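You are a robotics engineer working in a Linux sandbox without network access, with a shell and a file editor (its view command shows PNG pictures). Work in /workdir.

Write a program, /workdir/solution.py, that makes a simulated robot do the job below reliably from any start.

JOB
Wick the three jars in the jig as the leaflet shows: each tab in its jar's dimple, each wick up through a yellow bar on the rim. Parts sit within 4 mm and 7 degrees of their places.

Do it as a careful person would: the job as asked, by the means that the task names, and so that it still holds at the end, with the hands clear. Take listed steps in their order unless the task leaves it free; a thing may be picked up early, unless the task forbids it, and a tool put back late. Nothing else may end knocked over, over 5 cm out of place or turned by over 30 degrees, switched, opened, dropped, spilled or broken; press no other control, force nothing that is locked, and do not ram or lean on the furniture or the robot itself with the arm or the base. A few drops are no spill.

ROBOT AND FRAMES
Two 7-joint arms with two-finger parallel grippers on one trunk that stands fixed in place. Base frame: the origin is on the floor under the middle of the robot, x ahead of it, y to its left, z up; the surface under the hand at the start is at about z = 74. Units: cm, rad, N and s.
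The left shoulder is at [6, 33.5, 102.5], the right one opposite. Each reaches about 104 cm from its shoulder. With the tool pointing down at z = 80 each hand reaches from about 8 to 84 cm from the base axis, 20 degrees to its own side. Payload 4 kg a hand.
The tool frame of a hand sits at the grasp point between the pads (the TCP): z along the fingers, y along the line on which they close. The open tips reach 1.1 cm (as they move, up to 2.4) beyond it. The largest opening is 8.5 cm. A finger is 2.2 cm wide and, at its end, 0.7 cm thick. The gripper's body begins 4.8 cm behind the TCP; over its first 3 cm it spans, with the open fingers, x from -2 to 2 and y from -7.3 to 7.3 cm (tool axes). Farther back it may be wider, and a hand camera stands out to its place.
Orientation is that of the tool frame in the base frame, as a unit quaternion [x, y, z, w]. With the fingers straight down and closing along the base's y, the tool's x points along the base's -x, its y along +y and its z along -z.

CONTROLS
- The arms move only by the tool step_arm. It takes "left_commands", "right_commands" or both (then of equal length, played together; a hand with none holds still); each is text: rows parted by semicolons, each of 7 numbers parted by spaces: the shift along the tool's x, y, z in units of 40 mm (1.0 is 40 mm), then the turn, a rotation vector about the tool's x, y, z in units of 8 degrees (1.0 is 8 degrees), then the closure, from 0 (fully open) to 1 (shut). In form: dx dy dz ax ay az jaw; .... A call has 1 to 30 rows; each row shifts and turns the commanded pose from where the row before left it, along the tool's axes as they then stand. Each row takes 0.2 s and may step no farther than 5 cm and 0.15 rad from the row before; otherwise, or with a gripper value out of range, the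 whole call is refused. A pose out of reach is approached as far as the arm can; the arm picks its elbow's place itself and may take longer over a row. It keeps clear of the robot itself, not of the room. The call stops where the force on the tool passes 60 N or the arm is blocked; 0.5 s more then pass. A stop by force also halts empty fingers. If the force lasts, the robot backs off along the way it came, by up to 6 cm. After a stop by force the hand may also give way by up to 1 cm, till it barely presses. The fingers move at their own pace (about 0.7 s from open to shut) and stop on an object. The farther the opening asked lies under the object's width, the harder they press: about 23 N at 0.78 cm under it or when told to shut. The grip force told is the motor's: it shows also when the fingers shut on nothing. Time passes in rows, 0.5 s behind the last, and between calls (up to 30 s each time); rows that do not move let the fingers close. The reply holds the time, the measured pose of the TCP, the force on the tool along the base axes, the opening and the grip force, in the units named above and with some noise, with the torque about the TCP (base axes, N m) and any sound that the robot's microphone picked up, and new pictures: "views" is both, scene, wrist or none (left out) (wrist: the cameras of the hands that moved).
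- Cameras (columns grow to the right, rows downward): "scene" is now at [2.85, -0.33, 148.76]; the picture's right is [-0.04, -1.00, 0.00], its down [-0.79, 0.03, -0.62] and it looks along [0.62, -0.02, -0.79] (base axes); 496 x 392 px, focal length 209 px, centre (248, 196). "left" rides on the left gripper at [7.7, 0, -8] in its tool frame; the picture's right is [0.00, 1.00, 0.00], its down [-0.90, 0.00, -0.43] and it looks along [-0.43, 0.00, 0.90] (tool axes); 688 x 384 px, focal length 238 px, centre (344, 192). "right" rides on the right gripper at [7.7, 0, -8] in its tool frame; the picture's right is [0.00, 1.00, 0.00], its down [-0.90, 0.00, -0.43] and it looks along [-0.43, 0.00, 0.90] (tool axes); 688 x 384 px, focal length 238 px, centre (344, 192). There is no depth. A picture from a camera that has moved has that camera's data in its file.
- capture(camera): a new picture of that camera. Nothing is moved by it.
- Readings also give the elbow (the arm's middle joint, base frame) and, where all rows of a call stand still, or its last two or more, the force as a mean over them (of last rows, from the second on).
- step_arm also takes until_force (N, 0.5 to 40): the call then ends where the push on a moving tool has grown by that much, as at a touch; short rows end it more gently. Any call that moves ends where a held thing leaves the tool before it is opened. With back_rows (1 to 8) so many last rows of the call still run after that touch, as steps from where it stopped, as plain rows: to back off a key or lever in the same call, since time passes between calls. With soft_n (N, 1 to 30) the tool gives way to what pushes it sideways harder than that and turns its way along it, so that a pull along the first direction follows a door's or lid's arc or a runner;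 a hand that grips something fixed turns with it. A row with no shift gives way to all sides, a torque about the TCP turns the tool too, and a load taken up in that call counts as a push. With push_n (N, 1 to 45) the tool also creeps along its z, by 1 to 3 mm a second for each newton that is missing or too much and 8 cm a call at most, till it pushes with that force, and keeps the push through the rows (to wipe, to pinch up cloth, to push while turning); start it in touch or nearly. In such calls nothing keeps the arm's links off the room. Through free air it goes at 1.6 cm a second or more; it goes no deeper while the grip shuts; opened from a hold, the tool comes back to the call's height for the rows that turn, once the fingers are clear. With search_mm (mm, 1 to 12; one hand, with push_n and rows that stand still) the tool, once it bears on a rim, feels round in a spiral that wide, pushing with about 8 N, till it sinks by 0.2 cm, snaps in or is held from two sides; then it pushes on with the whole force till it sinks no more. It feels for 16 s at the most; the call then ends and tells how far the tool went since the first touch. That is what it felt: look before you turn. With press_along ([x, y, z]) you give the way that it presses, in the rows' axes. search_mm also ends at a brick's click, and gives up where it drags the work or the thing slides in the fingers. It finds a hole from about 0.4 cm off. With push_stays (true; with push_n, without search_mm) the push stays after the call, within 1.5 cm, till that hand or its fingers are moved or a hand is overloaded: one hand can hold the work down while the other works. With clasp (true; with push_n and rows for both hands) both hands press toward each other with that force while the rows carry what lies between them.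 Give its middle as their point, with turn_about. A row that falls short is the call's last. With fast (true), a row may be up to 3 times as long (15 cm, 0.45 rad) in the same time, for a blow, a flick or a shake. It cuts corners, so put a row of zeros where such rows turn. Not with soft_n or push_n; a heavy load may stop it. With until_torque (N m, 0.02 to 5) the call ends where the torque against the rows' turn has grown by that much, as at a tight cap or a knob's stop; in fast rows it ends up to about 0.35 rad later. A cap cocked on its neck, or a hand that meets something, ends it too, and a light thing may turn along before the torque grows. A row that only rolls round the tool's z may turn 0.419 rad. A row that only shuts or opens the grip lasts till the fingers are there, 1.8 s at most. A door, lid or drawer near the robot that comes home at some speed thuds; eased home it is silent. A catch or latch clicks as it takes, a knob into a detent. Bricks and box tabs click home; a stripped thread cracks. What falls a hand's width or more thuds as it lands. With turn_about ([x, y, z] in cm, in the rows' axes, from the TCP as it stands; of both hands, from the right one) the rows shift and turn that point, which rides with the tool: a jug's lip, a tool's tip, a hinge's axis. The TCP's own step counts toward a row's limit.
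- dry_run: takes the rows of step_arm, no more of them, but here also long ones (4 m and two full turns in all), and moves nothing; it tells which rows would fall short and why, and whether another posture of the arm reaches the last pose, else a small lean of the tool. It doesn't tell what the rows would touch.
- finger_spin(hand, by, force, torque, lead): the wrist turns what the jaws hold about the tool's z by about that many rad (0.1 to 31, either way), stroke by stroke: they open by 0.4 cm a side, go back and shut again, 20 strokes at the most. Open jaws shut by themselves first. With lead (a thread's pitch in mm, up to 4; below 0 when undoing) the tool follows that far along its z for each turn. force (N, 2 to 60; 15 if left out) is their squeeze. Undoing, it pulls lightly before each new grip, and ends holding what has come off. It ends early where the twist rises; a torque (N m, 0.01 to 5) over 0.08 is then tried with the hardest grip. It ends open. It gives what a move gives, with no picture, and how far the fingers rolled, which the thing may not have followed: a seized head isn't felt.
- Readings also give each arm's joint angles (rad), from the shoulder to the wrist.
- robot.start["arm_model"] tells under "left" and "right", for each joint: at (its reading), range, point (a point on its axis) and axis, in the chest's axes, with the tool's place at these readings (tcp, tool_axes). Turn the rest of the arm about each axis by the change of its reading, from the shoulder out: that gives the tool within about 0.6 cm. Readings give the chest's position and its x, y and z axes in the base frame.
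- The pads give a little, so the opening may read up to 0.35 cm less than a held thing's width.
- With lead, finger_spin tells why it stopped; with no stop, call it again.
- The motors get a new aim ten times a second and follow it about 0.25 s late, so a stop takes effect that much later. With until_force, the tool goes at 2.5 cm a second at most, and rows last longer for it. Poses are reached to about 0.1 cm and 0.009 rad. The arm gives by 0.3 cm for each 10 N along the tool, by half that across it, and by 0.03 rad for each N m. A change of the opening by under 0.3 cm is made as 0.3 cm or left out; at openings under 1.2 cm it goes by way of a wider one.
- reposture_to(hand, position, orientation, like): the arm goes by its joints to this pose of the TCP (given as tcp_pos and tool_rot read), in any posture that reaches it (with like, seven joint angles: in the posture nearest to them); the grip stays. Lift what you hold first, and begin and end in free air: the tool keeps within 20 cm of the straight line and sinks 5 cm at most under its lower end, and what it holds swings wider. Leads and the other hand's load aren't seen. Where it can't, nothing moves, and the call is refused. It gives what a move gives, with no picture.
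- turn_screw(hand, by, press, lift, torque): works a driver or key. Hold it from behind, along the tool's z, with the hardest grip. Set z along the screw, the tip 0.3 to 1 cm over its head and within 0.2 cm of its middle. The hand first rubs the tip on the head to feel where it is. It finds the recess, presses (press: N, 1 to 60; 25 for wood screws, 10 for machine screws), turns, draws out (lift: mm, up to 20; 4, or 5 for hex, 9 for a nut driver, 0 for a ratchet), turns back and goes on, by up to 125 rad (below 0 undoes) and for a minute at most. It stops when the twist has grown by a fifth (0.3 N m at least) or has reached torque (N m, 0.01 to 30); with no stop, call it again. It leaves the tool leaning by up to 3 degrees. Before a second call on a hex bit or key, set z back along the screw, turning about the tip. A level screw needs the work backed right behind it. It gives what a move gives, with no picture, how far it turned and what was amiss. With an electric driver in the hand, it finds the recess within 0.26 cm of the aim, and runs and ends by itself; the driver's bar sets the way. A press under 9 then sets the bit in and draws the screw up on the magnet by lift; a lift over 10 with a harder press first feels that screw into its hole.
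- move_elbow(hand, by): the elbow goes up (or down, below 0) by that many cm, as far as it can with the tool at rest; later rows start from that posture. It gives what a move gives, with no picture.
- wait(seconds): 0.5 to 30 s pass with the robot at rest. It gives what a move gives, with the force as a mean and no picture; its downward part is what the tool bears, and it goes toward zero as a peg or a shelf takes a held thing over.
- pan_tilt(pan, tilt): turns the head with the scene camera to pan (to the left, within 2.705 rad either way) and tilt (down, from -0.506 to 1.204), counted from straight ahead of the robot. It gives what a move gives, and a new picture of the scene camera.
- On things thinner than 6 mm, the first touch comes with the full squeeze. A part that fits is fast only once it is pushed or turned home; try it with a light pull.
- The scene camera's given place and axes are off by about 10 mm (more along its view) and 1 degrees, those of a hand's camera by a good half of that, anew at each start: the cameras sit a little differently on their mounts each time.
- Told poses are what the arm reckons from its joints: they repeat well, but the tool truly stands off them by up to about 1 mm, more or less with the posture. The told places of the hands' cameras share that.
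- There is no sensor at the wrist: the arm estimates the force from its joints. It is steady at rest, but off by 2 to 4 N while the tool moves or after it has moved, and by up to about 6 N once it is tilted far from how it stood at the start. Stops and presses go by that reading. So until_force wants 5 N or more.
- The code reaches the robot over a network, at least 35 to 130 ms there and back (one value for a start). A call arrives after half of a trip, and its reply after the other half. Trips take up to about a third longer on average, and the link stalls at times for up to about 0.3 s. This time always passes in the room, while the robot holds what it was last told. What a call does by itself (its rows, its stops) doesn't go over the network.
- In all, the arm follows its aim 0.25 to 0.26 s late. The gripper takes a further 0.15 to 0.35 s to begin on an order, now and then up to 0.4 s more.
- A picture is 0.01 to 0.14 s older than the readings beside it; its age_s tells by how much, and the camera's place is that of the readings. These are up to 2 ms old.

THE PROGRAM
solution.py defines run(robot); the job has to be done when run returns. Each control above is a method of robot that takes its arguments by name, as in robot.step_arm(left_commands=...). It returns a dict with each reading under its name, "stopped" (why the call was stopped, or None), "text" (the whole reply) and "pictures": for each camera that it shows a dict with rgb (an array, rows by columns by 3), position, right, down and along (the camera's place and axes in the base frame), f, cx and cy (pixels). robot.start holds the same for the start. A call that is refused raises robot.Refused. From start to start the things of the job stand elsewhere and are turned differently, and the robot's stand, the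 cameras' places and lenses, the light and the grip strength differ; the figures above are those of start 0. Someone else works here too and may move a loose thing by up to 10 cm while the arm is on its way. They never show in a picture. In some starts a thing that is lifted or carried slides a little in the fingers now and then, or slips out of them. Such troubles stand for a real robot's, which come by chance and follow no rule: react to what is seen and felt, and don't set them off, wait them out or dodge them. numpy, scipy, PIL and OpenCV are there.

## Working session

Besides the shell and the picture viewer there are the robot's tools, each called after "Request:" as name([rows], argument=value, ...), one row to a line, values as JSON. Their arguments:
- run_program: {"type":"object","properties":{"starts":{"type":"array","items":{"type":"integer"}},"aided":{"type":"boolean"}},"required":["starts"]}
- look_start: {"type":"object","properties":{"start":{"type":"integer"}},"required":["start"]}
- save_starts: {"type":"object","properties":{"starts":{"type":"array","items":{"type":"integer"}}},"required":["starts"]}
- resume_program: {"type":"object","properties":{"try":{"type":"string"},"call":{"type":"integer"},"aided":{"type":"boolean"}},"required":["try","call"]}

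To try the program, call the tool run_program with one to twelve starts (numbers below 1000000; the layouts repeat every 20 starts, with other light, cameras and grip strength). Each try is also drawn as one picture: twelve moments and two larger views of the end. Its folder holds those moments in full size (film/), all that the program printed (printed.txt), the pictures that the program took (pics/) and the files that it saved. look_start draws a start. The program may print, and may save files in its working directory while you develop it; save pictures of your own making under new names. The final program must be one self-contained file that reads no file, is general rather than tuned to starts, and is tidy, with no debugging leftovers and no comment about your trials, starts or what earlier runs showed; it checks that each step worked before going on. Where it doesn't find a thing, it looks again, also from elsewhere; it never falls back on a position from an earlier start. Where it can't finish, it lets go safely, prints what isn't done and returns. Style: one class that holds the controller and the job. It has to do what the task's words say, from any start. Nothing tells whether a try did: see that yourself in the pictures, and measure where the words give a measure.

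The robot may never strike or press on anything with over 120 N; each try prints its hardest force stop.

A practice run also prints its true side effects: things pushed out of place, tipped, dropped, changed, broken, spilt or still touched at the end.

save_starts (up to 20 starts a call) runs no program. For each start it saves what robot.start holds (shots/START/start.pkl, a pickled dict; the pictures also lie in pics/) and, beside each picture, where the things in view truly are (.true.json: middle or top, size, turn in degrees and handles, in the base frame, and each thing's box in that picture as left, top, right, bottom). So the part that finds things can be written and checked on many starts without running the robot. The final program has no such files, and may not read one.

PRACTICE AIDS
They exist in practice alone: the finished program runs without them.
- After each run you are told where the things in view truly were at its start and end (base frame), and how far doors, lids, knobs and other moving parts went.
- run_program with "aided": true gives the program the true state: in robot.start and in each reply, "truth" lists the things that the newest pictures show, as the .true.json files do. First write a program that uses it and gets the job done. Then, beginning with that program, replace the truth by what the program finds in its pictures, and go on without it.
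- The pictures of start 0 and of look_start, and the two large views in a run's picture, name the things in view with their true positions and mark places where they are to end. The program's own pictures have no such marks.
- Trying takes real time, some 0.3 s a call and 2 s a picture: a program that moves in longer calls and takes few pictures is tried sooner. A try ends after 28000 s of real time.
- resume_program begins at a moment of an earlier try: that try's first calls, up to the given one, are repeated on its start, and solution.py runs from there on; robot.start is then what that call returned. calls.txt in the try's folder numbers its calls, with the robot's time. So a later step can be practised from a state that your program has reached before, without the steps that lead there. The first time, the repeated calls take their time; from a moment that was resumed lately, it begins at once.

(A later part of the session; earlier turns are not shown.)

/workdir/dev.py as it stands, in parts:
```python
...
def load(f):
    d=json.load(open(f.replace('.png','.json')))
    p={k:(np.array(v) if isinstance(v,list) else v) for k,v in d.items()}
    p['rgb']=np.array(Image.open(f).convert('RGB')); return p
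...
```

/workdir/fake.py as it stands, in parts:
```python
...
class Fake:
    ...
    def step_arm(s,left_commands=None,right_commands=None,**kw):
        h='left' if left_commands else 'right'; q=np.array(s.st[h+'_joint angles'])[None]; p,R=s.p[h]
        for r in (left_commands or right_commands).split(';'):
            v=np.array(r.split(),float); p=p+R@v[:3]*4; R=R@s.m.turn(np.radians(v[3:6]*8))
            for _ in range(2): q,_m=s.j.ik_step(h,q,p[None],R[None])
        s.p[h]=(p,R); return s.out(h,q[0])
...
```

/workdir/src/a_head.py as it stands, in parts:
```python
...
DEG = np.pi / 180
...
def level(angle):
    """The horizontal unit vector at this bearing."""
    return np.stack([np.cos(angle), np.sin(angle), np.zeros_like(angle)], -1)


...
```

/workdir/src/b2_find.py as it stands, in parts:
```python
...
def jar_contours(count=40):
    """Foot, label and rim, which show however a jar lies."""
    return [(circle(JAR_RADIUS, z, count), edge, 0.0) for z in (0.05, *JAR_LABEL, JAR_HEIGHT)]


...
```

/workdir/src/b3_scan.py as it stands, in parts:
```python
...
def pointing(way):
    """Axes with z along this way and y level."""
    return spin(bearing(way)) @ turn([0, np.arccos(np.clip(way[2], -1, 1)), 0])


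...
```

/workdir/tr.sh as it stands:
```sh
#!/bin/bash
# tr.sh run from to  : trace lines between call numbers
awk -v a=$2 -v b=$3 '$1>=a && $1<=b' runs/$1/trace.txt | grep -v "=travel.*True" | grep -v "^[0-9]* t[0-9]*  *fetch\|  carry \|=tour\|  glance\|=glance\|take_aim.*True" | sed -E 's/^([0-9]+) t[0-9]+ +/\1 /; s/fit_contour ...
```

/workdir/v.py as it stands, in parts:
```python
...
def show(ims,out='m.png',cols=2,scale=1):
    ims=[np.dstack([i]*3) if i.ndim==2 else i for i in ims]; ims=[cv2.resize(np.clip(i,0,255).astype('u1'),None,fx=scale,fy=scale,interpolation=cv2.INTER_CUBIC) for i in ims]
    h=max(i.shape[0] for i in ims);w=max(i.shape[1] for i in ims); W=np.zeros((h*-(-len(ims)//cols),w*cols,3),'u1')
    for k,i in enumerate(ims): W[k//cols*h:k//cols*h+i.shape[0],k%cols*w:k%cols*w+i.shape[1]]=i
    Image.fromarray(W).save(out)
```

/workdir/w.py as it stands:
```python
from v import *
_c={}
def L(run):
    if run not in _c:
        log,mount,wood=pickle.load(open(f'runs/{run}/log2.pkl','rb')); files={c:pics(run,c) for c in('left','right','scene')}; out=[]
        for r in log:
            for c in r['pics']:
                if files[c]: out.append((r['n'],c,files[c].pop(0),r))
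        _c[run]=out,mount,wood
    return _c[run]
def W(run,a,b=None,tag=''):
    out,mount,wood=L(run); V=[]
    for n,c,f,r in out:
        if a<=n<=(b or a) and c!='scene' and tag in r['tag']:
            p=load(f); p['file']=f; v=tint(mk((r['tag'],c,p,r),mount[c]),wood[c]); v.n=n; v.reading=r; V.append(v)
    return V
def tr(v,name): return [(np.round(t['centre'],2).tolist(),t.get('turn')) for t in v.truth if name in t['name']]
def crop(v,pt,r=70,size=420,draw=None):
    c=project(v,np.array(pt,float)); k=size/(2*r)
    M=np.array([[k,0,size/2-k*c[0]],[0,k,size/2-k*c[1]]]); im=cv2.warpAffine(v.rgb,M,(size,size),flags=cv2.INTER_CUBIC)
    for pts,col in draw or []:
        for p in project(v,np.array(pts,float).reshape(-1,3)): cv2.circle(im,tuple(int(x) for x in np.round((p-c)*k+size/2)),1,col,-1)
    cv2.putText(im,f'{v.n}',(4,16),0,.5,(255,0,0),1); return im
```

Request:
run_program(starts=[100,101,102,103,108,117], aided=true)

```text
start 100: the program ran to its end; ended at 1134 s after 590 calls; force stops 0; side effects: none; picture: runs/015_start100/film.png
truly, at the start (base frame, cm): jar jig middle [64.1, 0.6, 75.3], turned 162.0 degrees; candle jar middle [59.8, 25.3, 77.3], turned 175.0 degrees; tabbed wick middle [68.3, -25.0, 78.7], turned -90.0 degrees; centring bar middle [45.2, -25.6, 74.7], turned -111.0 degrees; candle jar middle [59.9, 34.3, 77.3], turned -96.0 degrees; tabbed wick middle [68.3, -32.0, 78.7], turned -90.0 degrees; centring bar middle [58.8, -32.0, 75.1], turned 3.0 degrees; candle jar middle [67.7, 27.5, 77.3], turned -96.0 degrees; tabbed wick middle [68.3, -39.0, 78.7], turned -90.0 degrees; centring bar middle [58.8, -38.5, 75.1], turned 7.0 degrees; wick tray middle [62.8, -32.0, 74.6], turned -90.0 degrees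; jar tray middle [62.8, 28.5, 74.6], turned -96.0 degrees
truly, at the end (base frame, cm): jar jig middle [64.1, 0.6, 75.3], turned 162.0 degrees; candle jar middle [64.1, 0.7, 78.1], turned 127.0 degrees; centring bar middle [55.9, 3.2, 81.3], turned -108.0 degrees; candle jar middle [56.0, 3.3, 78.1], turned -143.0 degrees; centring bar middle [64.1, 0.8, 81.3], turned 72.0 degrees; candle jar middle [72.3, -2.0, 78.1], turned -143.0 degrees; centring bar middle [72.2, -2.0, 81.3], turned -108.0 degrees; wick tray middle [62.8, -32.0, 74.6], turned -90.0 degrees; jar tray middle [62.8, 28.5, 74.6], turned -96.0 degrees
105 t204 DROP jar [55.99 3.18 82.37] 0
130 t254 righting left jar[55.99 3.24 75.20]t0y0 plan(w5.6 A0 l25 B-18 l25 to[45 -4 74]
157 t308 SEEN jar [27.18 -21.03 80.58] t44 true [44.9, -3.9, 76.9] 0
164 t332 righting left jar[29.18 -21.04 78.48]t44y180 plan(w5.6 A-0 l59 B-18 l15 to[37 -4 74]
167 t346 =fetch False
176 t369 REFUSED reposture_to it found no way there; nothing moved
176 t369 =travel left R False
254 t490 DROP wick [65.07 -13.55 85.05] 0
398 t724 DROP bar [71.82 -1.94 87.46] 0
422 t771 shifting bar[65.24 -11.77 75.50]t180y48 plan(w7.4 A-42 l15 B-45 l15 to[53 -12 74]
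455 t839 righting bar[52.95 -12.01 75.50]t180y45 plan(w7.4 A135 l-45 B162 l45 to[45 -20 74]
488 t926 shifting bar[45.50 -20.19 74.80]t90y-106 plan(w1.6 A-106 l35 B-135 l35 to[45 -20 74]
522 t1000 righting bar[45.53 -20.51 74.80]t90y-135 plan(w7.4 A135 l-45 B162 l45 to[45 -20 74]

start 101: the program ran to its end; ended at 720 s after 418 calls; force stops 0; side effects: none; picture: runs/015_start101/film.png
truly, at the start (base frame, cm): jar jig middle [62.2, -9.3, 75.3], turned -36.0 degrees; candle jar middle [59.5, 17.1, 77.3], turned -94.0 degrees; tabbed wick middle [68.3, -30.0, 78.7], turned -90.0 degrees; centring bar middle [46.9, -28.1, 74.7], turned 67.0 degrees; candle jar middle [57.9, 25.5, 77.3], turned -50.0 degrees; tabbed wick middle [68.3, -37.0, 78.7], turned -90.0 degrees; centring bar middle [58.8, -37.0, 75.1], turned 3.0 degrees; candle jar middle [69.0, 22.0, 77.3], turned -94.0 degrees; tabbed wick middle [68.3, -44.0, 78.7], turned -90.0 degrees; centring bar middle [58.8, -43.5, 75.1], turned 7.0 degrees; wick tray middle [62.8, -37.0, 74.6], turned -90.0 degrees; jar tray middle [64.1, 22.8, 74.6], turned -94.0 degrees
truly, at the end (base frame, cm): jar jig middle [62.2, -9.3, 75.3], turned -36.0 degrees; candle jar middle [69.1, -14.3, 78.1], turned -160.0 degrees; tabbed wick middle [55.4, -4.2, 80.1], turned -67.0 degrees; centring bar middle [47.3, -15.7, 74.8], turned -154.0 degrees; candle jar middle [55.4, -4.2, 78.1], turned -87.0 degrees; centring bar middle [55.4, -4.1, 81.3], turned 54.0 degrees; candle jar middle [62.3, -9.3, 78.1], turned -129.0 degrees; centring bar middle [62.3, -9.3, 81.3], turned 54.0 degrees; wick tray middle [62.8, -37.0, 74.6], turned -90.0 degrees; jar tray middle [64.1, 22.8, 74.6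], turned -94.0 degrees
45 t109 =fetch False
79 t170 DROP jar [65.15 -4.16 82.41] 0
223 t378 DROP wick [63.98 -20.22 85.12] 0
242 t414 SEEN wick [64.91 -20.19 75.84] t74 true [64.9, -19.3, 76.1] 74
275 t464 righting wick[65.14 -24.32 74.67]t74y93 plan(w0.3 A-96 l27 B-36 l-45 to[41 -12 74]
281 t475 =fetch False
328 t568 DROP bar [55.67 -4.50 87.40] 0
Not done: the wick at the far pocket.
Not done: the bar at the far pocket.

start 102: the program ran to its end; ended at 948 s after 553 calls; force stops 0; side effects: none; picture: runs/015_start102/film.png
truly, at the start (base frame, cm): jar jig middle [65.0, 0.8, 75.3], turned 37.0 degrees; candle jar middle [41.7, 23.9, 76.9], turned -15.0 degrees; tabbed wick middle [68.3, -25.0, 78.7], turned -90.0 degrees; centring bar middle [60.0, -22.1, 75.1], turned 1.0 degrees; candle jar middle [62.6, 36.3, 77.3], turned 146.0 degrees; tabbed wick middle [68.3, -32.0, 78.7], turned -90.0 degrees; centring bar middle [58.8, -32.0, 75.1], turned 3.0 degrees; candle jar middle [67.8, 27.5, 77.3], turned -90.0 degrees; tabbed wick middle [68.3, -39.0, 78.7], turned -90.0 degrees; centring bar middle [47.8, -32.7, 74.7], turned -91.0 degrees; wick tray middle [62.8, -32.0, 74.6], turned -90.0 degrees; jar tray middle [62.8, 28.0, 74.6], turned -90.0 degrees
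truly, at the end (base frame, cm): jar jig middle [65.0, 0.8, 75.3], turned 37.0 degrees; candle jar middle [58.2, -4.2, 78.1], turned -65.0 degrees; centring bar middle [71.7, 6.0, 81.3], turned 128.0 degrees; candle jar middle [71.8, 6.0, 78.1], turned 81.0 degrees; centring bar middle [58.1, -4.3, 81.3], turned -53.0 degrees; candle jar middle [65.0, 0.9, 78.1], turned -113.0 degrees; tabbed wick middle [58.2, -4.3, 80.1], turned -53.0 degrees; centring bar middle [64.9, 1.0, 81.3], turned -53.0 degrees; wick tray middle [62.8, -32.0, 74.6], turned -90.0 degrees; jar tray middle [62.8, 28.0, 74.6], turned -90.0 degrees
105 t194 DROP jar [70.91 8.62 82.36] 0
130 t240 righting left jar[71.59 10.08 76.60]t0y0 plan(w5.6 A30 l25 B37 l25 to[53 8 74]
169 t316 =fetch False
259 t463 STOP step_arm stopped in row 5 (hand): the held thing left the tool; the
292 t524 DROP wick [65.49 -14.74 85.07] 0
407 t703 DROP bar [64.02 -4.54 87.41] 0
427 t743 SEEN bar [63.98 -9.31 74.75] t0 true [64.1, -9.2, 75.6] 25
466 t804 put_down

start 103: the program ran to its end; ended at 877 s after 476 calls; force stops 0; side effects: none; picture: runs/015_start103/film.png
truly, at the start (base frame, cm): jar jig middle [63.7, 2.8, 75.3], turned -131.0 degrees; candle jar middle [58.7, 26.9, 77.3], turned -99.0 degrees; tabbed wick middle [68.7, -19.8, 78.7], turned -94.0 degrees; centring bar middle [59.2, -19.7, 75.1], turned -9.0 degrees; candle jar middle [57.8, 41.8, 77.3], turned -159.0 degrees; tabbed wick middle [68.3, -26.8, 78.7], turned -94.0 degrees; centring bar middle [58.8, -26.1, 75.1], turned -1.0 degrees; candle jar middle [68.7, 30.9, 77.3], turned -99.0 degrees; tabbed wick middle [67.8, -33.7, 78.7], turned -94.0 degrees; centring bar middle [57.5, -33.5, 75.1], turned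 45.0 degrees; wick tray middle [62.8, -26.4, 74.6], turned -94.0 degrees; jar tray middle [63.8, 32.2, 74.6], turned -99.0 degrees
truly, at the end (base frame, cm): jar jig middle [63.7, 2.8, 75.3], turned -131.0 degrees; candle jar middle [58.1, -3.6, 78.1], turned -110.0 degrees; tabbed wick middle [69.4, 9.3, 80.1], turned -48.0 degrees; centring bar middle [69.5, 9.3, 81.3], turned -41.0 degrees; candle jar middle [69.4, 9.3, 78.1], turned 132.0 degrees; centring bar middle [58.1, -3.6, 81.3], turned 139.0 degrees; candle jar middle [63.8, 2.9, 78.1], turned -140.0 degrees; tabbed wick middle [58.2, -3.6, 80.1], turned -46.0 degrees; centring bar middle [64.0, 3.1, 81.3], turned 139.0 degrees; wick tray middle [62.8, -26.4, 74.6], turned -94.0 degrees; jar tray middle [63.8, 32.2, 74.6], turned -99.0 degrees
102 t213 DROP jar [63.53 25.88 81.12] 0
197 t372 DROP wick [64.47 -8.43 85.07] 0
312 t549 DROP bar [60.67 -14.87 87.44] 0
366 t647 shifting bar[61.15 -22.25 75.20]t90y-162 plan(w7.4 A108 l25 B135 l25 to[45 -24 74]
392 t710 SEEN bar [44.82 -23.82 74.75] t0 true [45.0, -23.9, 74.8] 90
408 t739 righting bar[45.43 -24.41 74.80]t90y-135 plan(w7.4 A135 l-45 B-132 l45 to[37 -16 74]

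start 108: the program ran to its end; ended at 871 s after 478 calls; force stops 0; side effects: none; picture: runs/015_start108/film.png
truly, at the start (base frame, cm): jar jig middle [53.9, 9.5, 75.3], turned -156.0 degrees; candle jar middle [57.3, 32.9, 77.3], turned -65.0 degrees; tabbed wick middle [68.3, -15.0, 78.7], turned -90.0 degrees; centring bar middle [59.0, -18.6, 75.1], turned 43.0 degrees; candle jar middle [59.3, 44.2, 77.3], turned -18.0 degrees; tabbed wick middle [68.3, -22.0, 78.7], turned -90.0 degrees; centring bar middle [49.1, -24.9, 74.8], turned -91.0 degrees; candle jar middle [69.9, 38.1, 77.3], turned -93.0 degrees; tabbed wick middle [68.3, -29.0, 78.7], turned -90.0 degrees; centring bar middle [58.8, -28.5, 75.1], turned 7.0 degrees; wick tray middle [62.8, -22.0, 74.6], turned -90.0 degrees; jar tray middle [64.9, 38.9, 74.6], turned -93.0 degrees
truly, at the end (base frame, cm): jar jig middle [53.9, 9.5, 75.3], turned -156.0 degrees; candle jar middle [46.2, 6.1, 78.1], turned -102.0 degrees; tabbed wick middle [62.0, 12.9, 80.2], turned -67.0 degrees; centring bar middle [62.1, 13.0, 81.3], turned 114.0 degrees; candle jar middle [61.8, 12.9, 78.1], turned -88.0 degrees; tabbed wick middle [54.1, 9.4, 80.1], turned -32.0 degrees; centring bar middle [46.3, 6.0, 81.3], turned -67.0 degrees; candle jar middle [54.0, 9.5, 78.1], turned -129.0 degrees; tabbed wick middle [46.2, 6.1, 80.1], turned -37.0 degrees; centring bar middle [54.1, 9.5, 81.3], turned 113.0 degrees; wick tray middle [62.8, -22.0, 74.6], turned -90.0 degrees; jar tray middle [64.9, 38.9, 74.6], turned -93.0 degrees
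105 t202 DROP jar [61.68 12.94 82.39] 0
130 t256 righting left jar[61.72 12.89 75.20]t0y0 plan(w5.6 A30 l25 B24 l25 to[49 20 74]
237 t445 DROP wick [56.15 2.10 85.09] 0
368 t643 shifting bar[49.61 -24.94 74.80]t90y88 plan(w7.4 A-2 l15 B-45 l15 to[45 -24 74]
394 t701 SEEN bar [44.92 -23.89 74.75] t0 true [45.1, -24.0, 74.8] 90
410 t730 righting bar[45.61 -24.51 74.80]t90y46 plan(w7.4 A136 l-45 B-157 l45 to[45 -24 74]

start 117: the program ran to its end; ended at 2628 s after 1140 calls; force stops 0; side effects: none; picture: runs/015_start117/film.png
truly, at the start (base frame, cm): jar jig middle [63.4, 14.3, 75.3], turned 30.0 degrees; candle jar middle [59.6, 39.1, 77.3], turned -90.0 degrees; tabbed wick middle [67.7, -9.1, 78.7], turned -85.0 degrees; centring bar middle [48.0, -10.0, 74.8], turned 92.0 degrees; candle jar middle [60.3, 50.6, 77.3], turned -90.0 degrees; tabbed wick middle [68.2, -16.0, 78.7], turned -85.0 degrees; centring bar middle [58.7, -16.8, 75.1], turned 8.0 degrees; candle jar middle [68.8, 44.6, 77.3], turned -90.0 degrees; tabbed wick middle [68.8, -23.0, 78.7], turned -85.0 degrees; centring bar middle [54.1, -23.4, 75.1], turned 83.0 degrees; wick tray middle [62.7, -16.5, 74.6], turned -85.0 degrees; jar tray middle [63.8, 45.1, 74.6], turned -90.0 degrees
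truly, at the end (base frame, cm): jar jig middle [65.5, 10.1, 75.3], turned 48.0 degrees; candle jar middle [44.7, 4.0, 76.8], turned 128.0 degrees; centring bar middle [48.3, -9.3, 74.8], turned 89.0 degrees; candle jar middle [65.6, 10.0, 78.1], turned -110.0 degrees; centring bar middle [65.6, 9.9, 81.3], turned -40.0 degrees; candle jar middle [60.0, 3.7, 78.1], turned -111.0 degrees; centring bar middle [40.7, -8.3, 74.8], turned -42.0 degrees; jar tray middle [59.4, 33.1, 74.6], turned -68.0 degrees; wick tray middle [62.7, -16.5, 74.6], turned -85.0 degrees
to[45 4 74]
289 t651 =fetch False
321 t751 righting left jar[47.02 5.83 77.06]t91y37 plan(w5.6 A-143 l-46 B-132 l45 to[45 4 74]
328 t766 =fetch False
360 t866 righting left jar[47.03 5.82 77.01]t91y37 plan(w5.6 A-143 l-46 B-132 l45 to[45 4 74]
367 t882 =fetch False
399 t981 righting left jar[47.02 5.85 77.08]t91y37 plan(w5.6 A-143 l-46 B-132 l45 to[45 4 74]
406 t996 =fetch False
438 t1094 righting left jar[47.03 5.83 77.04]t91y37 plan(w5.6 A-143 l-46 B-132 l45 to[45 4 74]
445 t1109 =fetch False
477 t1206 righting left jar[47.03 5.85 77.05]t91y37 plan(w5.6 A-143 l-46 B-132 l45 to[45 4 74]
484 t1221 =fetch False
516 t1316 righting left jar[47.01 5.75 76.82]t90y38 plan(w5.6 A-142 l-45 B-132 l45 to[45 4 74]
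523 t1332 =fetch False
555 t1428 righting left jar[47 5.85 77.02]t91y37 plan(w5.6 A-143 l-46 B-132 l45 to[45 4 74]
562 t1443 =fetch False
594 t1541 righting left jar[47.02 5.77 76.85]t91y38 plan(w5.6 A-142 l-46 B-132 l45 to[45 4 74]
601 t1556 =fetch False
633 t1655 righting left jar[46.98 5.77 76.80]t90y38 plan(w5.6 A-142 l-45 B-132 l45 to[45 4 74]
640 t1670 =fetch False
762 t1905 DROP bar [57.67 -7.20 87.80] 0
782 t1949 SEEN bar [57.14 -7.05 75.15] t0 true [57.1, -7.2, 75.2] 59
822 t2010 put_down
840 t2055 SEEN bar [41 -8.14 74.75] t0 true [40.9, -8.2, 74.8] 59
880 t2112 put_down
898 t2156 SEEN bar [40.88 -8.15 74.75] t0 true [40.7, -8.2, 74.8] 59
938 t2212 put_down
957 t2257 SEEN bar [40.85 -8.29 74.75] t0 true [40.7, -8.4, 74.8] 59
997 t2314 put_down
1016 t2358 SEEN bar [40.78 -8.26 74.75] t180 true [40.7, -8.3, 74.8] 59
1023 t2372 righting bar[48.84 -10.05 74.80]t90y91 plan(w7.4 A-179 l-45 B-132 l45 to[45 -20 74]
1037 t2401 shifting bar[47.85 -9.85 74.80]t90y104 plan(w7.4 A14 l-15 B-45 l-15 to[37 -28 74]
1046 t2419 righting bar[48.72 -9.89 74.80]t90y95 plan(w7.4 A-175 l-45 B-132 l45 to[45 -20 74]
1065 t2467 SEEN bar [40.72 -8.21 74.75] t180 true [40.7, -8.3, 74.8] 59
1072 t2481 righting bar[48.82 -10.01 74.80]t90y92 plan(w7.4 A-178 l-45 B-132 l45 to[45 -20 74]
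1086 t2511 shifting bar[47.54 -9.79 74.80]t90y107 plan(w7.4 A17 l-15 B-45 l-15 to[37 -28 74]
1095 t2529 righting bar[48.54 -9.85 74.80]t90y99 plan(w7.4 A-171 l-45 B-132 l45 to[37 -28 74]
1118 t2582 SEEN bar [40.70 -8.21 74.75] t180 true [40.7, -8.3, 74.8] 59
1125 t2596 righting bar[49.06 -9.32 74.80]t90y89 plan(w7.4 A179 l-45 B-132 l45 to[45 -20 74]
Not done: the jar at the far pocket.
Not done: the wick at the far pocket.
Not done: the bar at the far pocket.
Not done: the bar at the near pocket.
```

```bash
cd /workdir; head -12 runs/015_start117/printed.txt; ./tr.sh 015_start117 321 342 200| grep -v "tour"; echo; ./tr.sh 015_start117 1023 1040 | grep -v tour; echo; ./tr.sh 015_start101 275 296 260| grep -v tour; echo;  ./tr.sh 015_start100 156 157 300
```

```text
54 t133 =take_aim slot-1 False
54 t133 =lower_into False
54 t133 put_down
106 t221 DROP jar [60 3.75 82.26] 0
133 t282 =fetch False
204 t400 righting left jar[46.94 5.74 76.79]t90y38 plan(w5.6 A-142 l-45 B-132 l45 to[45 4 74]
211 t416 =fetch False
243 t517 righting left jar[47.01 5.86 77.05]t91y38 plan(w5.6 A-142 l-46 B-132 l45 to[45 4 74]
250 t533 =fetch False
282 t635 righting left jar[47.01 5.84 77.04]t91y37 plan(w5.6 A-143 l-46 B-132 l45 to[45 4 74]
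289 t651 =fetch False
321 t751 righting left jar[47.02 5.83 77.06]t91y37 plan(w5.6 A-143 l-46 B-132 l45 to[45 4 74]
321 =fc ([65.64 10.09 74.00] <t0.0y48.4> 0.64)
321 =fc ([65.65 10.03 75.20] <t0.1y-41.6> 0.64)
321 =jar_is_seated slot0 True
321 =fc ([60.10 3.67 75.20] <t0.0y-41.2> 0.68)
321 =jar_is_seated slot-1 True
321 =inspect True
321 tackle jar slot1
321 =plan_seating left jar[47.02 5.83 77.06]t91y37 slot1 None
321 !=plan_righting left jar[47.02 5.83 77.06]t91y37 plan(w5.6 A-143 l-46 B-132 l45 to[45.00 4.00 74.00] c1.7/4.9)
323 =fc ([46.90 5.59 77.06] <t91.0y37.6> 0.46)
326 =fc ([46.90 5.79 77.06] <t91.0y39.1> 0.48)
328 =fc ([47.03 5.76 77.06] <t91.0y41.0> 0.39)
328 !=fetch False
329 search left jar [44.65 3.96 77.01]
341 scan jar #5 [44.65 3.96 74.00]
341 =find_upright ([59.38 3.58 76.00] 0.52) ([55.63 -12.69 74.40] 0.41) ([62.66 -4.66 74.40] 0.38) ([62.38 -10.07 74.40] 0.37) ([52.85 -10.64 74.40] 0.36)
341 =find_fallen_jars ([59.27 3.98 79.86] <t158.9y161.9> 0.61) ([47.00 -8.78 76.79] <t80.1y1.4> 0.60) ([61.03 3.46 74.81] <t15.1y164.8> 0.49) ([52.29 -8.59 77.76] <t101.5y1.6> 0.48) ([56.68 -11.73 77.

1023 =fc ([65.56 10.09 74.00] <t0.0y48.3> 0.63)
1023 =fc ([65.56 9.97 75.20] <t0.1y-41.6> 0.51)
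1023 =fit_bar ([65.62 9.92 80.53] <t0.6y139.4> 0.96)
1023 =fc ([65.59 9.92 75.83] 0.75)
1023 =bar_is_seated slot0 True
1023 =fc ([60.07 3.73 75.20] <t0.0y-41.2> 0.63)
1023 =fc ([60.07 3.71 75.80] 0.63)
1023 =wick_is_seated slot-1 True
1023 =inspect True
1023 tackle bar slot-1
1023 =plan_seating right bar[48.84 -10.05 74.80]t90y91 slot-1 None
1023 =plan_seating right bar[40.78 -8.26 75.50]t180y138 slot-1 None
1023 !=plan_righting right bar[48.84 -10.05 74.80]t90y91 plan(w7.4 A-179 l-45 B-132 l45 to[45.00 -20.00 74.00] c4.1/10.1)
1027 =fit_bar ([48.62 -10.03 74.80] <t90.0y92.2> 0.97)
1027 =fit_bar ([47.59 -10.07 74.00] <t0.0y91.8> 0.67)
1027 =fit_bar ([46.62 -10.09 74.80] <t90.0y91.6> 0.96)
1027 =fit_bar ([47.91 -10.07 75.50] <t180.0y91.8> 0.68)
1027 =fit_bar ([48.62 -10.03 74.80] <t90.0y92.2> 0.97)
1029 =fit_bar ([47.85 -9.85 74.80] <t90.0y104.1> 0.68)
1029 =fit_bar ([46.88 -10.25 74.00] <t0.0y109.8> 0.57)
1029 =fit_bar ([45.94 -10.25 74.80] <t90.0y101.4> 0.70)
1029 =fit_bar ([47.27 -10.11 75.50] <t180.0y99.3> 0.48)
1029 =fit_bar ([47.85 -9.85 74.80] <t90.0y104.1> 0.68)
1030 =carry False
1030 =tackle False
1030 inspect right
1037 =fc ([65.60 10.09 74.00] <t0.0y48.3> 0.63)
1037 =fc ([65.62 9.90 75.20] <t0.1y-41.6> 0.50)
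1037 =fit_bar ([65.65 9.92 80.51] <t0.5y139.4> 0.96)
1037 =fc ([65.62 9.90 75.81] 0.77)
1037 =bar_is_seated slot0 True
1037 =fc ([60.10 3.74 75.20] <t0.0y-41.2> 0.62)
1037 =fc ([60.05 3.76 75.80] <t0.3y0.0> 0.63)
1037 =wick_is_seated slot-1 True
1037 =inspect True
1037 tackle bar slot-1
1037 =plan_seating right bar[47.85 -9.85 74.80]t90y104 slot-1 None
1037 =plan_seating right bar[40.78 -8.26 75.50]t180y138 slot-1 None
1037 =plan_righting right bar[47.85 -9.85 74.80]t90y104 None
1037 =plan_righting right bar[45.53 -20.53 74.80]t90y45 None
1037 =plan_righting right bar[37.53 -28.53 74.80]t90y45 plan(w7.4 A135 l-45 B-102 l45 to[37.00 -28.00 74.00] c5.4/13.5)
1037 !=plan_shifting right bar[47.85 -9.85 74.80]t90y104 plan(w7.4 A14 l-15 B-45 l-15 to[37.00 -28.00 74.00] c1.5/2.3)
1039 =fit_bar ([48.72 -9.89 74.80] <t90.0y94.6> 0.72)
1039 =fit_bar ([47.77 -9.91 74.00] <t0.0y99.1> 0.45)
1039 =fit_bar ([46.79 -10.02 74.80] <t90.0y94.8> 0.49)
1039 =fit_bar ([47.75 -9.99 75.50] <t180.0y94.2> 0.59)
1039 =fit_bar ([48.72 -9.89 74.80] <t90.0y94.6> 0.72)
1039 =carry False
1039 =tackle False
1039 inspect right

275 =fc ([62.11 -9.29 74.00] <t0.0y-35.8> 0.68)
275 =fc ([62.26 -9.32 75.20] <t0.2y-36.1> 0.69)
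275 =fc ([62.28 -9.41 75.80] <t0.5y-0.0> 0.67)
275 =wick_is_seated slot0 True
275 =carry True
275 =tackle True
275 tackle wick slot1
275 =plan_seating right wick[65.14 -24.32 74.67]t74y93 slot1 None
275 !=plan_righting right wick[65.14 -24.32 74.67]t74y93 plan(w0.3 A-96 l27 B-36 l-45 to[41.00 -12.00 74.00] c4.8/6.3)
281 !=fetch False
282 search right wick [64.91 -20.19 75.84]
294 scan wick #5 [64.91 -20.19 74.00]
294 =find_upright ([55.38 -4.29 76.00] 0.59) ([62.31 -9.29 76.00] 0.57) ([57.41 -2.60 76.60] 0.35) ([57.89 -5.82 76.60] 0.34) ([59.91 -9.83 76.60] 0.33)
294 =find_fallen_wicks ([67.34 -23.17 74.98] <t75.1y113.2> 0.76) ([62.33 -9.21 75.80] <t2.2y-105.5> 0.60) ([70.46 -24.96 75.26] <t89.6y-180.0> 0.48) ([83.25 -17.14 80.26] <t29.6y-168.9> 0.47) ([59.86 -24.96 75.30] <t90.0y-0.0> 0.45)
294 =note wick wick[67.34 -23.17 74.98]t75y113
294 =carry False
294 =tackle False
294 inspect right

157 scan jar #5 [44.97 -3.97 74.00]
157 =find_upright ([44.86 -3.87 74.00] 0.52) ([63.12 0.44 76.00] 0.48) ([61.24 -19.19 74.00] 0.37) ([54.02 -19.39 74.00] 0.37) ([26.75 -8.42 74.00] 0.36)
157 =find_fallen_jars ([29.18 -21.04 78.48] <t43.6y179.6> 0.67) ([61.36 -0.91 81.92] <t126.9y-152.9> 0.61) ([54.36 -22.40 75.37] <t30.4y117.8> 0.46) ([53.07 -19.93 79.97] <t148.4y118.2> 0.46) ([60.75 -19.33 81.13] <t112.3y172.4> 0.45)
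157 !SEEN jar [27.18 -21.03 80.58] t44 true [44.9, -3.9, 76.9] 0
157 =note jar jar[29.18 -21.04 78.48]t44y180
157 =carry False
157 =tackle False
157 inspect left
157 tour left [64.03 0.59 74.00] #3
```

```bash
cd /workdir && python - <<'E'
from w import *
ims=[]
V=W('015_start117',323,328); at=np.array([47.02,5.83,77.06]); A=pointing(level(217*DEG)); 
for v in V: ims.append(crop(v,[44.65,3.96,77],r=130,size=330,draw=[(at+np.concatenate([c[0][0] for c in jar_contours(24)])@A.T,(255,0,0))]))
print([ (t['centre'],t['yaw'],t['tilt']) for t in V[0].truth if 'jar' in t['name'] or 'tray' in t['name']])
V=W('015_start117',1027,1039,'fetch')
for v in V: ims.append(crop(v,[48,-10,75],r=110,size=330))
V=W('015_start100',146,157)
for v in V[:3]: ims.append(crop(v,[44.9,-3.9,77],r=60,size=330))
V=W('015_start101',277,294)
for v in V[:3]: ims.append(crop(v,[65,-20,75.8],r=110,size=330))
show(ims,'o.png',3)
E
grep -n "STOP\|fell" runs/015_start117/trace.txt | head -3; sed -n '326,330p' runs/015_start117/calls.txt; ./tr.sh 015_start117 36 60 | grep -v "tour\|fc" | head -20
```

```text
[([65.5, 10.1, 75.3], 48.0, 0), ([44.7, 4.0, 76.8], 128.0, 90), ([65.6, 10.1, 78.1], -110.0, 0), ([60.0, 3.7, 78.1], -111.0, 0), ([62.7, -16.5, 74.6], -85.0, 0), ([59.4, 33.1, 74.6], -68.0, 0)]
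326 761.7 s step_arm
327 764.9 s step_arm
328 766.0 s step_arm
329 767.6 s step_arm
330 768.8 s step_arm
39 =inspect True
39 tackle jar slot-1
39 =plan_seating left jar[59.70 39.12 74.40]t0y0 slot-1 plan(w5.6 A60 l25 B30 l25 to[56.15 10.09 75.20] c0.0/0.5)
48 =fetch True
53 lower_into slot-1
54 !=take_aim slot-1 False
54 !=lower_into False
54 !put_down
```

View /workdir/o.png

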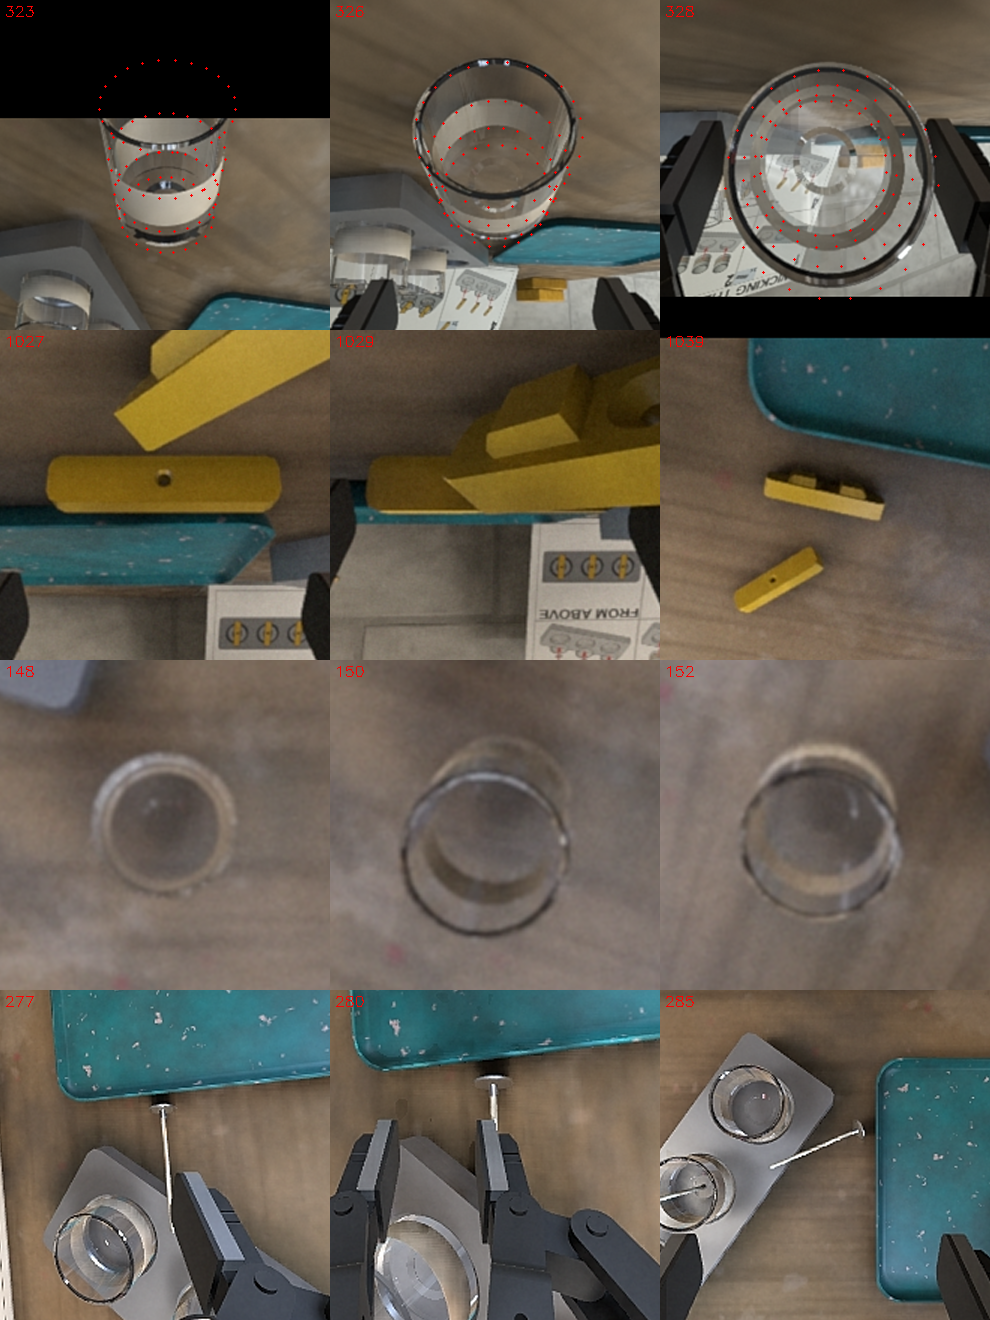

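```bash
cd /workdir && ./tr.sh 015_start117 54 204 150 | grep -v "tour\|=fc\|find_\|bring\|inspect\|scan\|is_seated" | head -40; python - <<'E'
import pickle
log=pickle.load(open('runs/015_start117/log2.pkl','rb'))[0]; last=None
for r in log:
    if r['n']<205:
        s=[(t['centre'],t['tilt']) for t in r.get('truth') or [] if t['name']=='candle jar' and t['centre'][0]<55]
        if s and s!=last: print(r['n'],r['tag'],s,r['left_tcp_pos']); last=s
E
```

```text
54 !=take_aim slot-1 False
54 !=lower_into False
54 !put_down
73 search left jar [36.81 -3.96 78.93]
85 =note jar jar[37.58 -3.42 74.00]t0y0
85 =carry False
85 =tackle False
92 locate_jig left #3
92 =locate_jig True
92 tackle jar slot-1
92 =plan_seating left jar[37.58 -3.42 74.00]t0y0 slot-1 plan(w5.6 A30 l25 B48 l25 to[60.04 3.70 75.20] c0.0/0.7)
101 =fetch True
106 !DROP jar [60.00 3.75 82.26] 0
109 put_down
112 search left jar [59.96 3.70 83.41]
124 =note jar jar[46.94 5.74 76.79]t90y38
124 =carry False
124 =tackle False
131 tackle jar slot-1
131 =plan_seating left jar[46.94 5.74 76.79]t90y38 slot-1 None
131 =plan_seating left jar[68.89 44.57 74.40]t0y0 slot-1 plan(w5.6 A90 l25 B48 l25 to[60.02 3.70 75.20] c0.0/0.7)
133 !=fetch False
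133 search left jar [68.89 44.57 77.30]
145 =note jar jar[54.27 36.95 74.40]t0y0
145 =note jar jar[64.45 34.38 74.40]t0y0
145 =carry False
145 =tackle False
152 tackle jar slot-1
152 =plan_seating left jar[46.94 5.74 76.79]t90y38 slot-1 None
152 =plan_seating left jar[64.45 34.38 74.40]t0y0 slot-1 plan(w5.6 A90 l25 B48 l25 to[60.02 3.68 75.20] c0.0/0.6)
161 =fetch True
166 lower_into slot-1
171 =touch_down 0.01
171 =lower_into True
178 =carry True
178 =tackle True
178 tackle jar slot0
178 =plan_seating left jar[54.27 36.95 74.40]t0y0 slot0 plan(w5.6 A90 l25 B48 l25 to[65.63 10.09 75.20] c0.0/0.6)
187 =fetch True
192 lower_into slot0
52 tackle/carry [([54.2, 37.0, 77.3], 0)] [57.67, 22.35, 82.37]
76 search/tour [([37.5, -3.4, 76.9], 0), ([54.2, 37.0, 77.3], 0)] [33.25, -3.96, 95.44]
105 tackle/carry [([48.7, 0.1, 80.5], 0), ([54.2, 37.0, 77.3], 0)] [48.76, 0.17, 82.34]
115 search/tour [([44.7, 4.0, 76.8], 90), ([54.2, 37.0, 77.3], 0)] [56.41, 3.73, 95.47]
191 tackle/carry [([44.7, 4.0, 76.8], 90)] [61.04, 20.86, 82.39]
```

```bash
cd /workdir && sed -n '130,138p' runs/011_start5/calls.txt; cat > solution.py <<'E'
def run(robot):
    s=robot.start; print(s['left_tcp_pos'],s['left_ft_force'],s['left_finger_gap'],s['stopped'],s['text'][:300])
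    import numpy as np
    from scipy.spatial.transform import Rotation as R
    A=R.from_quat(s['left_tool_rot']).as_matrix(); d=A.T@[0,0,-.4]/4
    for i in range(2):
        r=robot.step_arm(left_commands='; '.join([f'{d[0]} {d[1]} {d[2]} 0 0 0 {1-4.8/8.5}']*10),until_force=5,views='wrist'); print(r['stopped'],r['left_tcp_pos'],r['left_ft_force'],[t['centre'] for t in r['truth'] if t['name']=='candle jar'])
E
```

```text
130 235.4 s step_arm
131 236.4 s step_arm
132 237.4 s step_arm
133 239.6 s step_arm
134 243.6 s step_arm
135 244.8 s step_arm
136 246.3 s step_arm
137 247.5 s step_arm
138 248.3 s step_arm
```

Request:
resume_program(try="011_start5", call=134, aided=true)

```text
start 5: the program ran to its end; ended at 246 s after 2 calls; force stops 0; side effects: jar is still touched; picture: runs/016_start5/film.png
truly, at the start (base frame, cm): jar jig middle [59.0, 4.3, 75.3], turned -177.0 degrees; candle jar middle [52.0, 31.8, 76.9], turned 149.0 degrees; tabbed wick middle [73.3, -20.0, 78.7], turned -90.0 degrees; centring bar middle [62.1, -17.5, 75.1], turned 153.0 degrees; candle jar middle [64.8, 29.8, 77.3], turned 77.0 degrees; tabbed wick middle [73.3, -27.0, 78.7], turned -90.0 degrees; centring bar middle [63.8, -27.0, 75.1], turned 3.0 degrees; candle jar middle [74.1, 30.1, 77.3], turned -89.0 degrees; tabbed wick middle [73.3, -34.0, 78.7], turned -90.0 degrees; centring bar middle [53.9, -27.3, 74.7], turned -132.0 degrees; wick tray middle [67.8, -27.0, 74.6], turned -90.0 degrees
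truly, at the end (base frame, cm): jar jig middle [58.6, 0.0, 75.3], turned 163.0 degrees; candle jar middle [50.5, 2.6, 78.1], turned 72.0 degrees; centring bar middle [62.1, -17.5, 75.1], turned 153.0 degrees; candle jar middle [49.0, 16.0, 76.9], turned 61.0 degrees; centring bar middle [63.8, -27.0, 75.1], turned 3.0 degrees; candle jar middle [58.6, 0.0, 78.1], turned -136.0 degrees; centring bar middle [53.9, -27.3, 74.7], turned -132.0 degrees; jar tray middle [68.8, 24.2, 74.6], turned -87.0 degrees; wick tray middle [67.8, -27.0, 74.6], turned -90.0 degrees
[48.74, 16.01, 80.9] [-1.6, 0.2, 0.7] 5.51 stopped in row 17 (left hand): the force on the tool changed by as much as was asked; the commanded pose now lies on the row's line, as far along as the tool got time: 243.6
left_tcp_pos: [48.74, 16.01, 80.9]
left_tool_rot: [0.977, 0.022, 0.214, -0.006]
left_ft_force: [-1.6, 0.2, 0.7]
left_torque: [0.03, -0.05, -0.1]
left_finger_gap: 5.51
left_grasp_force: 38.9
left_joint angles: [0.845, 0.59, 0.426, 2.192, -0.003, 0.035, -0.569]
left_elbow: [22.11, 15.7, 13
stopped in row 2 (left hand): the force on the tool changed by as much as was asked; the commanded pose now lies on the row's line, as far along as the tool got [48.75, 16.0, 80.91] [-1.1, 0.0, -0.1] [[50.5, 2.6, 78.1], [49.0, 16.0, 76.9], [58.6, 0.0, 78.1]]
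stopped in row 2 (left hand): the force on the tool changed by as much as was asked; the commanded pose now lies on the row's line, as far along as the tool got [48.74, 16.01, 80.9] [-1.5, -0.5, 0.6] [[50.5, 2.6, 78.1], [49.0, 16.0, 76.9], [58.6, 0.0, 78.1]]
```

```bash
cd /workdir; python - <<'E'
import pickle,glob,numpy as np
from scipy.spatial.transform import Rotation as R
for f in sorted(glob.glob('runs/00[79]*/log*.pkl')+glob.glob('runs/01*/log2.pkl')):
    log=pickle.load(open(f,'rb')); log=log[0] if isinstance(log,tuple) else log
    try: rows=[r for r in log if r.get('truth')]
    except Exception: continue
    prev=None
    for r in rows:
        for h,names in(('left',['candle jar']),('right',['tabbed wick','centring bar'])):
            if r[h+'_grasp_force']<5 or h not in r['pics']: continue
            P=np.array(r[h+'_tcp_pos']); T=[t for t in r['truth'] if t['name'] in names and np.linalg.norm(t['centre']-P)<7 and abs(r[h+'_finger_gap']-{'c':5.55 if h=='left' else 7.4,'t':.3}[t['name'][0]])<.4]
            if not T: continue
            t=min(T,key=lambda t:np.linalg.norm((t['centre']-P)[:2])); d=np.array(t['centre'])-P
            nominal={'candle jar':-1.9,'tabbed wick':-4.45}.get(t['name'])
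            if nominal and abs(d[2]-nominal)>.22 and t['tilt']<30:
                k=(f,t['name'],round(d[2]*2))
                if k!=prev: print(f[5:17],r.get('n'),r['tag'][-12:],t['name'][-4:],np.round(d,1),t['tilt'],'gap',r[h+'_finger_gap'],'F',r[h+'_grasp_force'],'tcp z',P[2])
                prev=k
E
```

```text
009_start17/ 256 nto/take_aim wick [ 0.1 -0.5 -5.7] 10 gap 0.27 F 30.4 tcp z 86.18
009_start17/ 260 nto/take_aim wick [ 0.6 -0.4 -6.2] 8 gap 0.27 F 30.3 tcp z 86.69
009_start17/ 264 nto/take_aim wick [ 1.3 -0.6 -5.7] 13 gap 0.27 F 30.6 tcp z 86.22
009_start7/l 43 tackle/carry  jar [-0.2 -0.  -2.2] 0 gap 5.6 F 35.6 tcp z 82.74
009_start7/l 45 nto/take_aim  jar [-0.3  0.  -2.3] 0 gap 5.6 F 35.4 tcp z 82.69
009_start7/l 47 nto/take_aim  jar [-0.3  0.  -2.2] 0 gap 5.6 F 34.6 tcp z 82.52
009_start7/l 51 nto/take_aim  jar [-0.3  0.  -2.3] 0 gap 5.6 F 35.1 tcp z 82.18
009_start7/l 67 nto/take_aim  jar [-0.3  0.  -2.2] 0 gap 5.57 F 35.1 tcp z 82.53
009_start7/l 98 tackle/carry  jar [-0.2  0.2 -2.3] 0 gap 5.57 F 35.2 tcp z 82.68
009_start7/l 102 nto/take_aim  jar [-0.3  0.1 -2.2] 0 gap 5.57 F 34.7 tcp z 82.43
009_start7/l 106 nto/take_aim  jar [-0.3  0.  -2.3] 0 gap 5.57 F 34.9 tcp z 82.36
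009_start7/l 110 nto/take_aim  jar [-0.3  0.1 -2.2] 0 gap 5.57 F 34.8 tcp z 82.54
009_start7/l 114 nto/take_aim  jar [-0.3  0.1 -2.3] 0 gap 5.57 F 34.5 tcp z 82.41
009_start7/l 153 tackle/carry  jar [-0.3  0.2 -2.2] 0 gap 5.6 F 35.3 tcp z 82.72
009_start7/l 157 nto/take_aim  jar [-0.3  0.1 -2.3] 0 gap 5.6 F 35.3 tcp z 82.47
009_start7/l 173 nto/take_aim  jar [-0.4  0.1 -2.2] 1 gap 5.6 F 35.3 tcp z 82.29
009_start7/l 208 tackle/carry  jar [-0.3  0.2 -2.3] 0 gap 5.57 F 34.9 tcp z 82.74
009_start7/l 263 tackle/carry  jar [-0.2  0.1 -2.2] 0 gap 5.6 F 35.0 tcp z 82.71
009_start7/l 301 nto/take_aim  jar [-0.3  0.  -2.3] 0 gap 5.57 F 34.8 tcp z 87.08
009_start7/l 303 nto/take_aim  jar [-0.3  0.  -2.2] 0 gap 5.57 F 35.3 tcp z 82.55
009_start7/l 354 tackle/carry  jar [-0.2  0.2 -2.3] 0 gap 5.6 F 34.9 tcp z 82.69
009_start7/l 358 nto/take_aim  jar [-0.4  0.  -2.2] 0 gap 5.6 F 35.2 tcp z 82.52
009_start7/l 366 nto/take_aim  jar [-0.4  0.  -2.3] 1 gap 5.6 F 35.1 tcp z 82.51
009_start7/l 370 nto/take_aim  jar [-0.4  0.1 -2.2] 2 gap 5.6 F 35.4 tcp z 82.54
009_start7/l 378 nto/take_aim  jar [-0.4  0.  -2.3] 3 gap 5.6 F 34.9 tcp z 82.49
009_start7/l 464 tackle/carry  jar [-0.1  0.  -2.2] 0 gap 5.6 F 35.7 tcp z 82.73
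009_start7/l 480 nto/take_aim  jar [-0.2 -0.  -2.3] 2 gap 5.6 F 34.7 tcp z 82.47
009_start7/l 484 nto/take_aim  jar [-0.2  0.  -2.2] 3 gap 5.6 F 35.0 tcp z 82.35
009_start7/l 519 tackle/carry  jar [-0.3  0.  -2.3] 0 gap 5.57 F 35.3 tcp z 82.68
009_start7/l 521 nto/take_aim  jar [-0.2  0.  -2.2] 0 gap 5.57 F 35.2 tcp z 82.73
009_start7/l 527 nto/take_aim  jar [-0.3  0.1 -2.3] 0 gap 5.57 F 34.9 tcp z 82.36
009_start7/l 531 nto/take_aim  jar [-0.3  0.  -2.2] 0 gap 5.57 F 35.5 tcp z 82.53
009_start7/l 535 nto/take_aim  jar [-0.3 -0.  -2.3] 1 gap 5.57 F 35.2 tcp z 82.51
009_start7/l 539 nto/take_aim  jar [-0.2  0.  -2.2] 1 gap 5.57 F 35.7 tcp z 82.95
009_start7/l 590 nto/take_aim  jar [-0.3  0.  -2.3] 1 gap 5.52 F 28.3 tcp z 82.46
009_start7/l 594 nto/take_aim  jar [-0.3  0.  -2.2] 0 gap 5.52 F 28.4 tcp z 82.11
009_start7/l 629 tackle/carry  jar [-0.2  0.2 -2.3] 0 gap 5.57 F 35.0 tcp z 82.71
009_start7/l 633 nto/take_aim  jar [-0.3  0.1 -2.2] 0 gap 5.57 F 35.1 tcp z 82.55
009_start7/l 637 nto/take_aim  jar [-0.3 -0.  -2.3] 0 gap 5.57 F 35.4 tcp z 82.4
009_start7/l 849 tackle/carry  jar [ 0.1 -0.  -2.2] 0 gap 5.52 F 28.3 tcp z 82.73
009_start7/l 904 tackle/carry  jar [ 0.2 -0.1 -2.3] 0 gap 5.52 F 28.4 tcp z 82.71
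009_start7/l 906 nto/take_aim  jar [ 0.2 -0.1 -2.2] 0 gap 5.52 F 28.1 tcp z 82.74
009_start7/l 912 nto/take_aim  jar [ 0.2 -0.2 -2.3] 0 gap 5.52 F 27.9 tcp z 82.41
009_start7/l 924 nto/take_aim  jar [ 0.2 -0.1 -2.2] 1 gap 5.52 F 28.3 tcp z 82.53
009_start7/l 928 nto/take_aim  jar [ 0.3 -0.2 -2.3] 1 gap 5.52 F 28.2 tcp z 82.27
009_start7/l 959 tackle/carry  jar [ 0.3 -0.2 -2.2] 0 gap 5.49 F 28.6 tcp z 82.73
009_start7/l 963 nto/take_aim  jar [ 0.3 -0.1 -2.3] 0 gap 5.49 F 27.9 tcp z 82.48
009_start7/l 967 nto/take_aim  jar [ 0.3 -0.1 -2.2] 0 gap 5.49 F 28.2 tcp z 82.55
009_start7/l 971 nto/take_aim  jar [ 0.3 -0.1 -2.3] 1 gap 5.49 F 28.4 tcp z 82.48
009_start7/l 975 nto/take_aim  jar [ 0.3 -0.1 -2.2] 1 gap 5.49 F 28.2 tcp z 82.53
009_start7/l 1014 tackle/carry  jar [ 0.2 -0.1 -2.3] 0 gap 5.49 F 28.0 tcp z 82.68
009_start7/l 1026 nto/take_aim  jar [ 0.2 -0.2 -2.2] 0 gap 5.49 F 28.7 tcp z 82.41
009_start7/l 1034 nto/take_aim  jar [ 0.2 -0.1 -2.3] 1 gap 5.49 F 28.1 tcp z 82.48
009_start7/l 1038 nto/take_aim  jar [ 0.3 -0.1 -2.2] 1 gap 5.49 F 28.2 tcp z 82.22
009_start7/l 1071 nto/take_aim  jar [ 0.3 -0.1 -2.3] 0 gap 5.49 F 28.4 tcp z 82.7
009_start7/l 1073 nto/take_aim  jar [ 0.3 -0.1 -2.2] 0 gap 5.49 F 28.4 tcp z 82.49
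009_start7/l 1089 nto/take_aim  jar [ 0.3 -0.1 -2.3] 1 gap 5.49 F 28.3 tcp z 82.47
009_start7/l 1093 nto/take_aim  jar [ 0.3 -0.1 -2.2] 1 gap 5.49 F 28.3 tcp z 82.4
009_start7/l 1124 tackle/carry  jar [ 0.3  0.  -2.3] 0 gap 5.6 F 35.4 tcp z 82.76
009_start7/l 1180 tackle/carry wick [ 0.9 -0.7 -4.9] 0 gap 0.28 F 30.3 tcp z 91.15
011_start12/ 103 tackle/carry  jar [ 0.5 -0.1 -3.9] 0 gap 5.56 F 25.6 tcp z 82.42
011_start15/ 79 tackle/carry  jar [-0.4 -0.1 -3.5] 24 gap 5.33 F 19.3 tcp z 82.37
011_start19/ 105 tackle/carry  jar [ 0.  -0.  -2.3] 3 gap 5.49 F 29.7 tcp z 82.35
011_start5/l 129 tackle/carry  jar [ 0.2  0.  -4. ] 0 gap 5.51 F 39.2 tcp z 82.36
014_start102 153 tackle/carry  jar [-0.1 -0.2 -2.3] 3 gap 5.49 F 42.4 tcp z 82.43
014_start102 155 nto/take_aim  jar [-0.1 -0.1 -2.2] 3 gap 5.49 F 42.0 tcp z 82.45
014_start102 157 nto/take_aim  jar [-0.1 -0.1 -2.3] 3 gap 5.49 F 41.9 tcp z 82.22
015_start117 52 tackle/carry  jar [-0.1  0.  -3.4] 1 gap 5.53 F 23.6 tcp z 82.37
```

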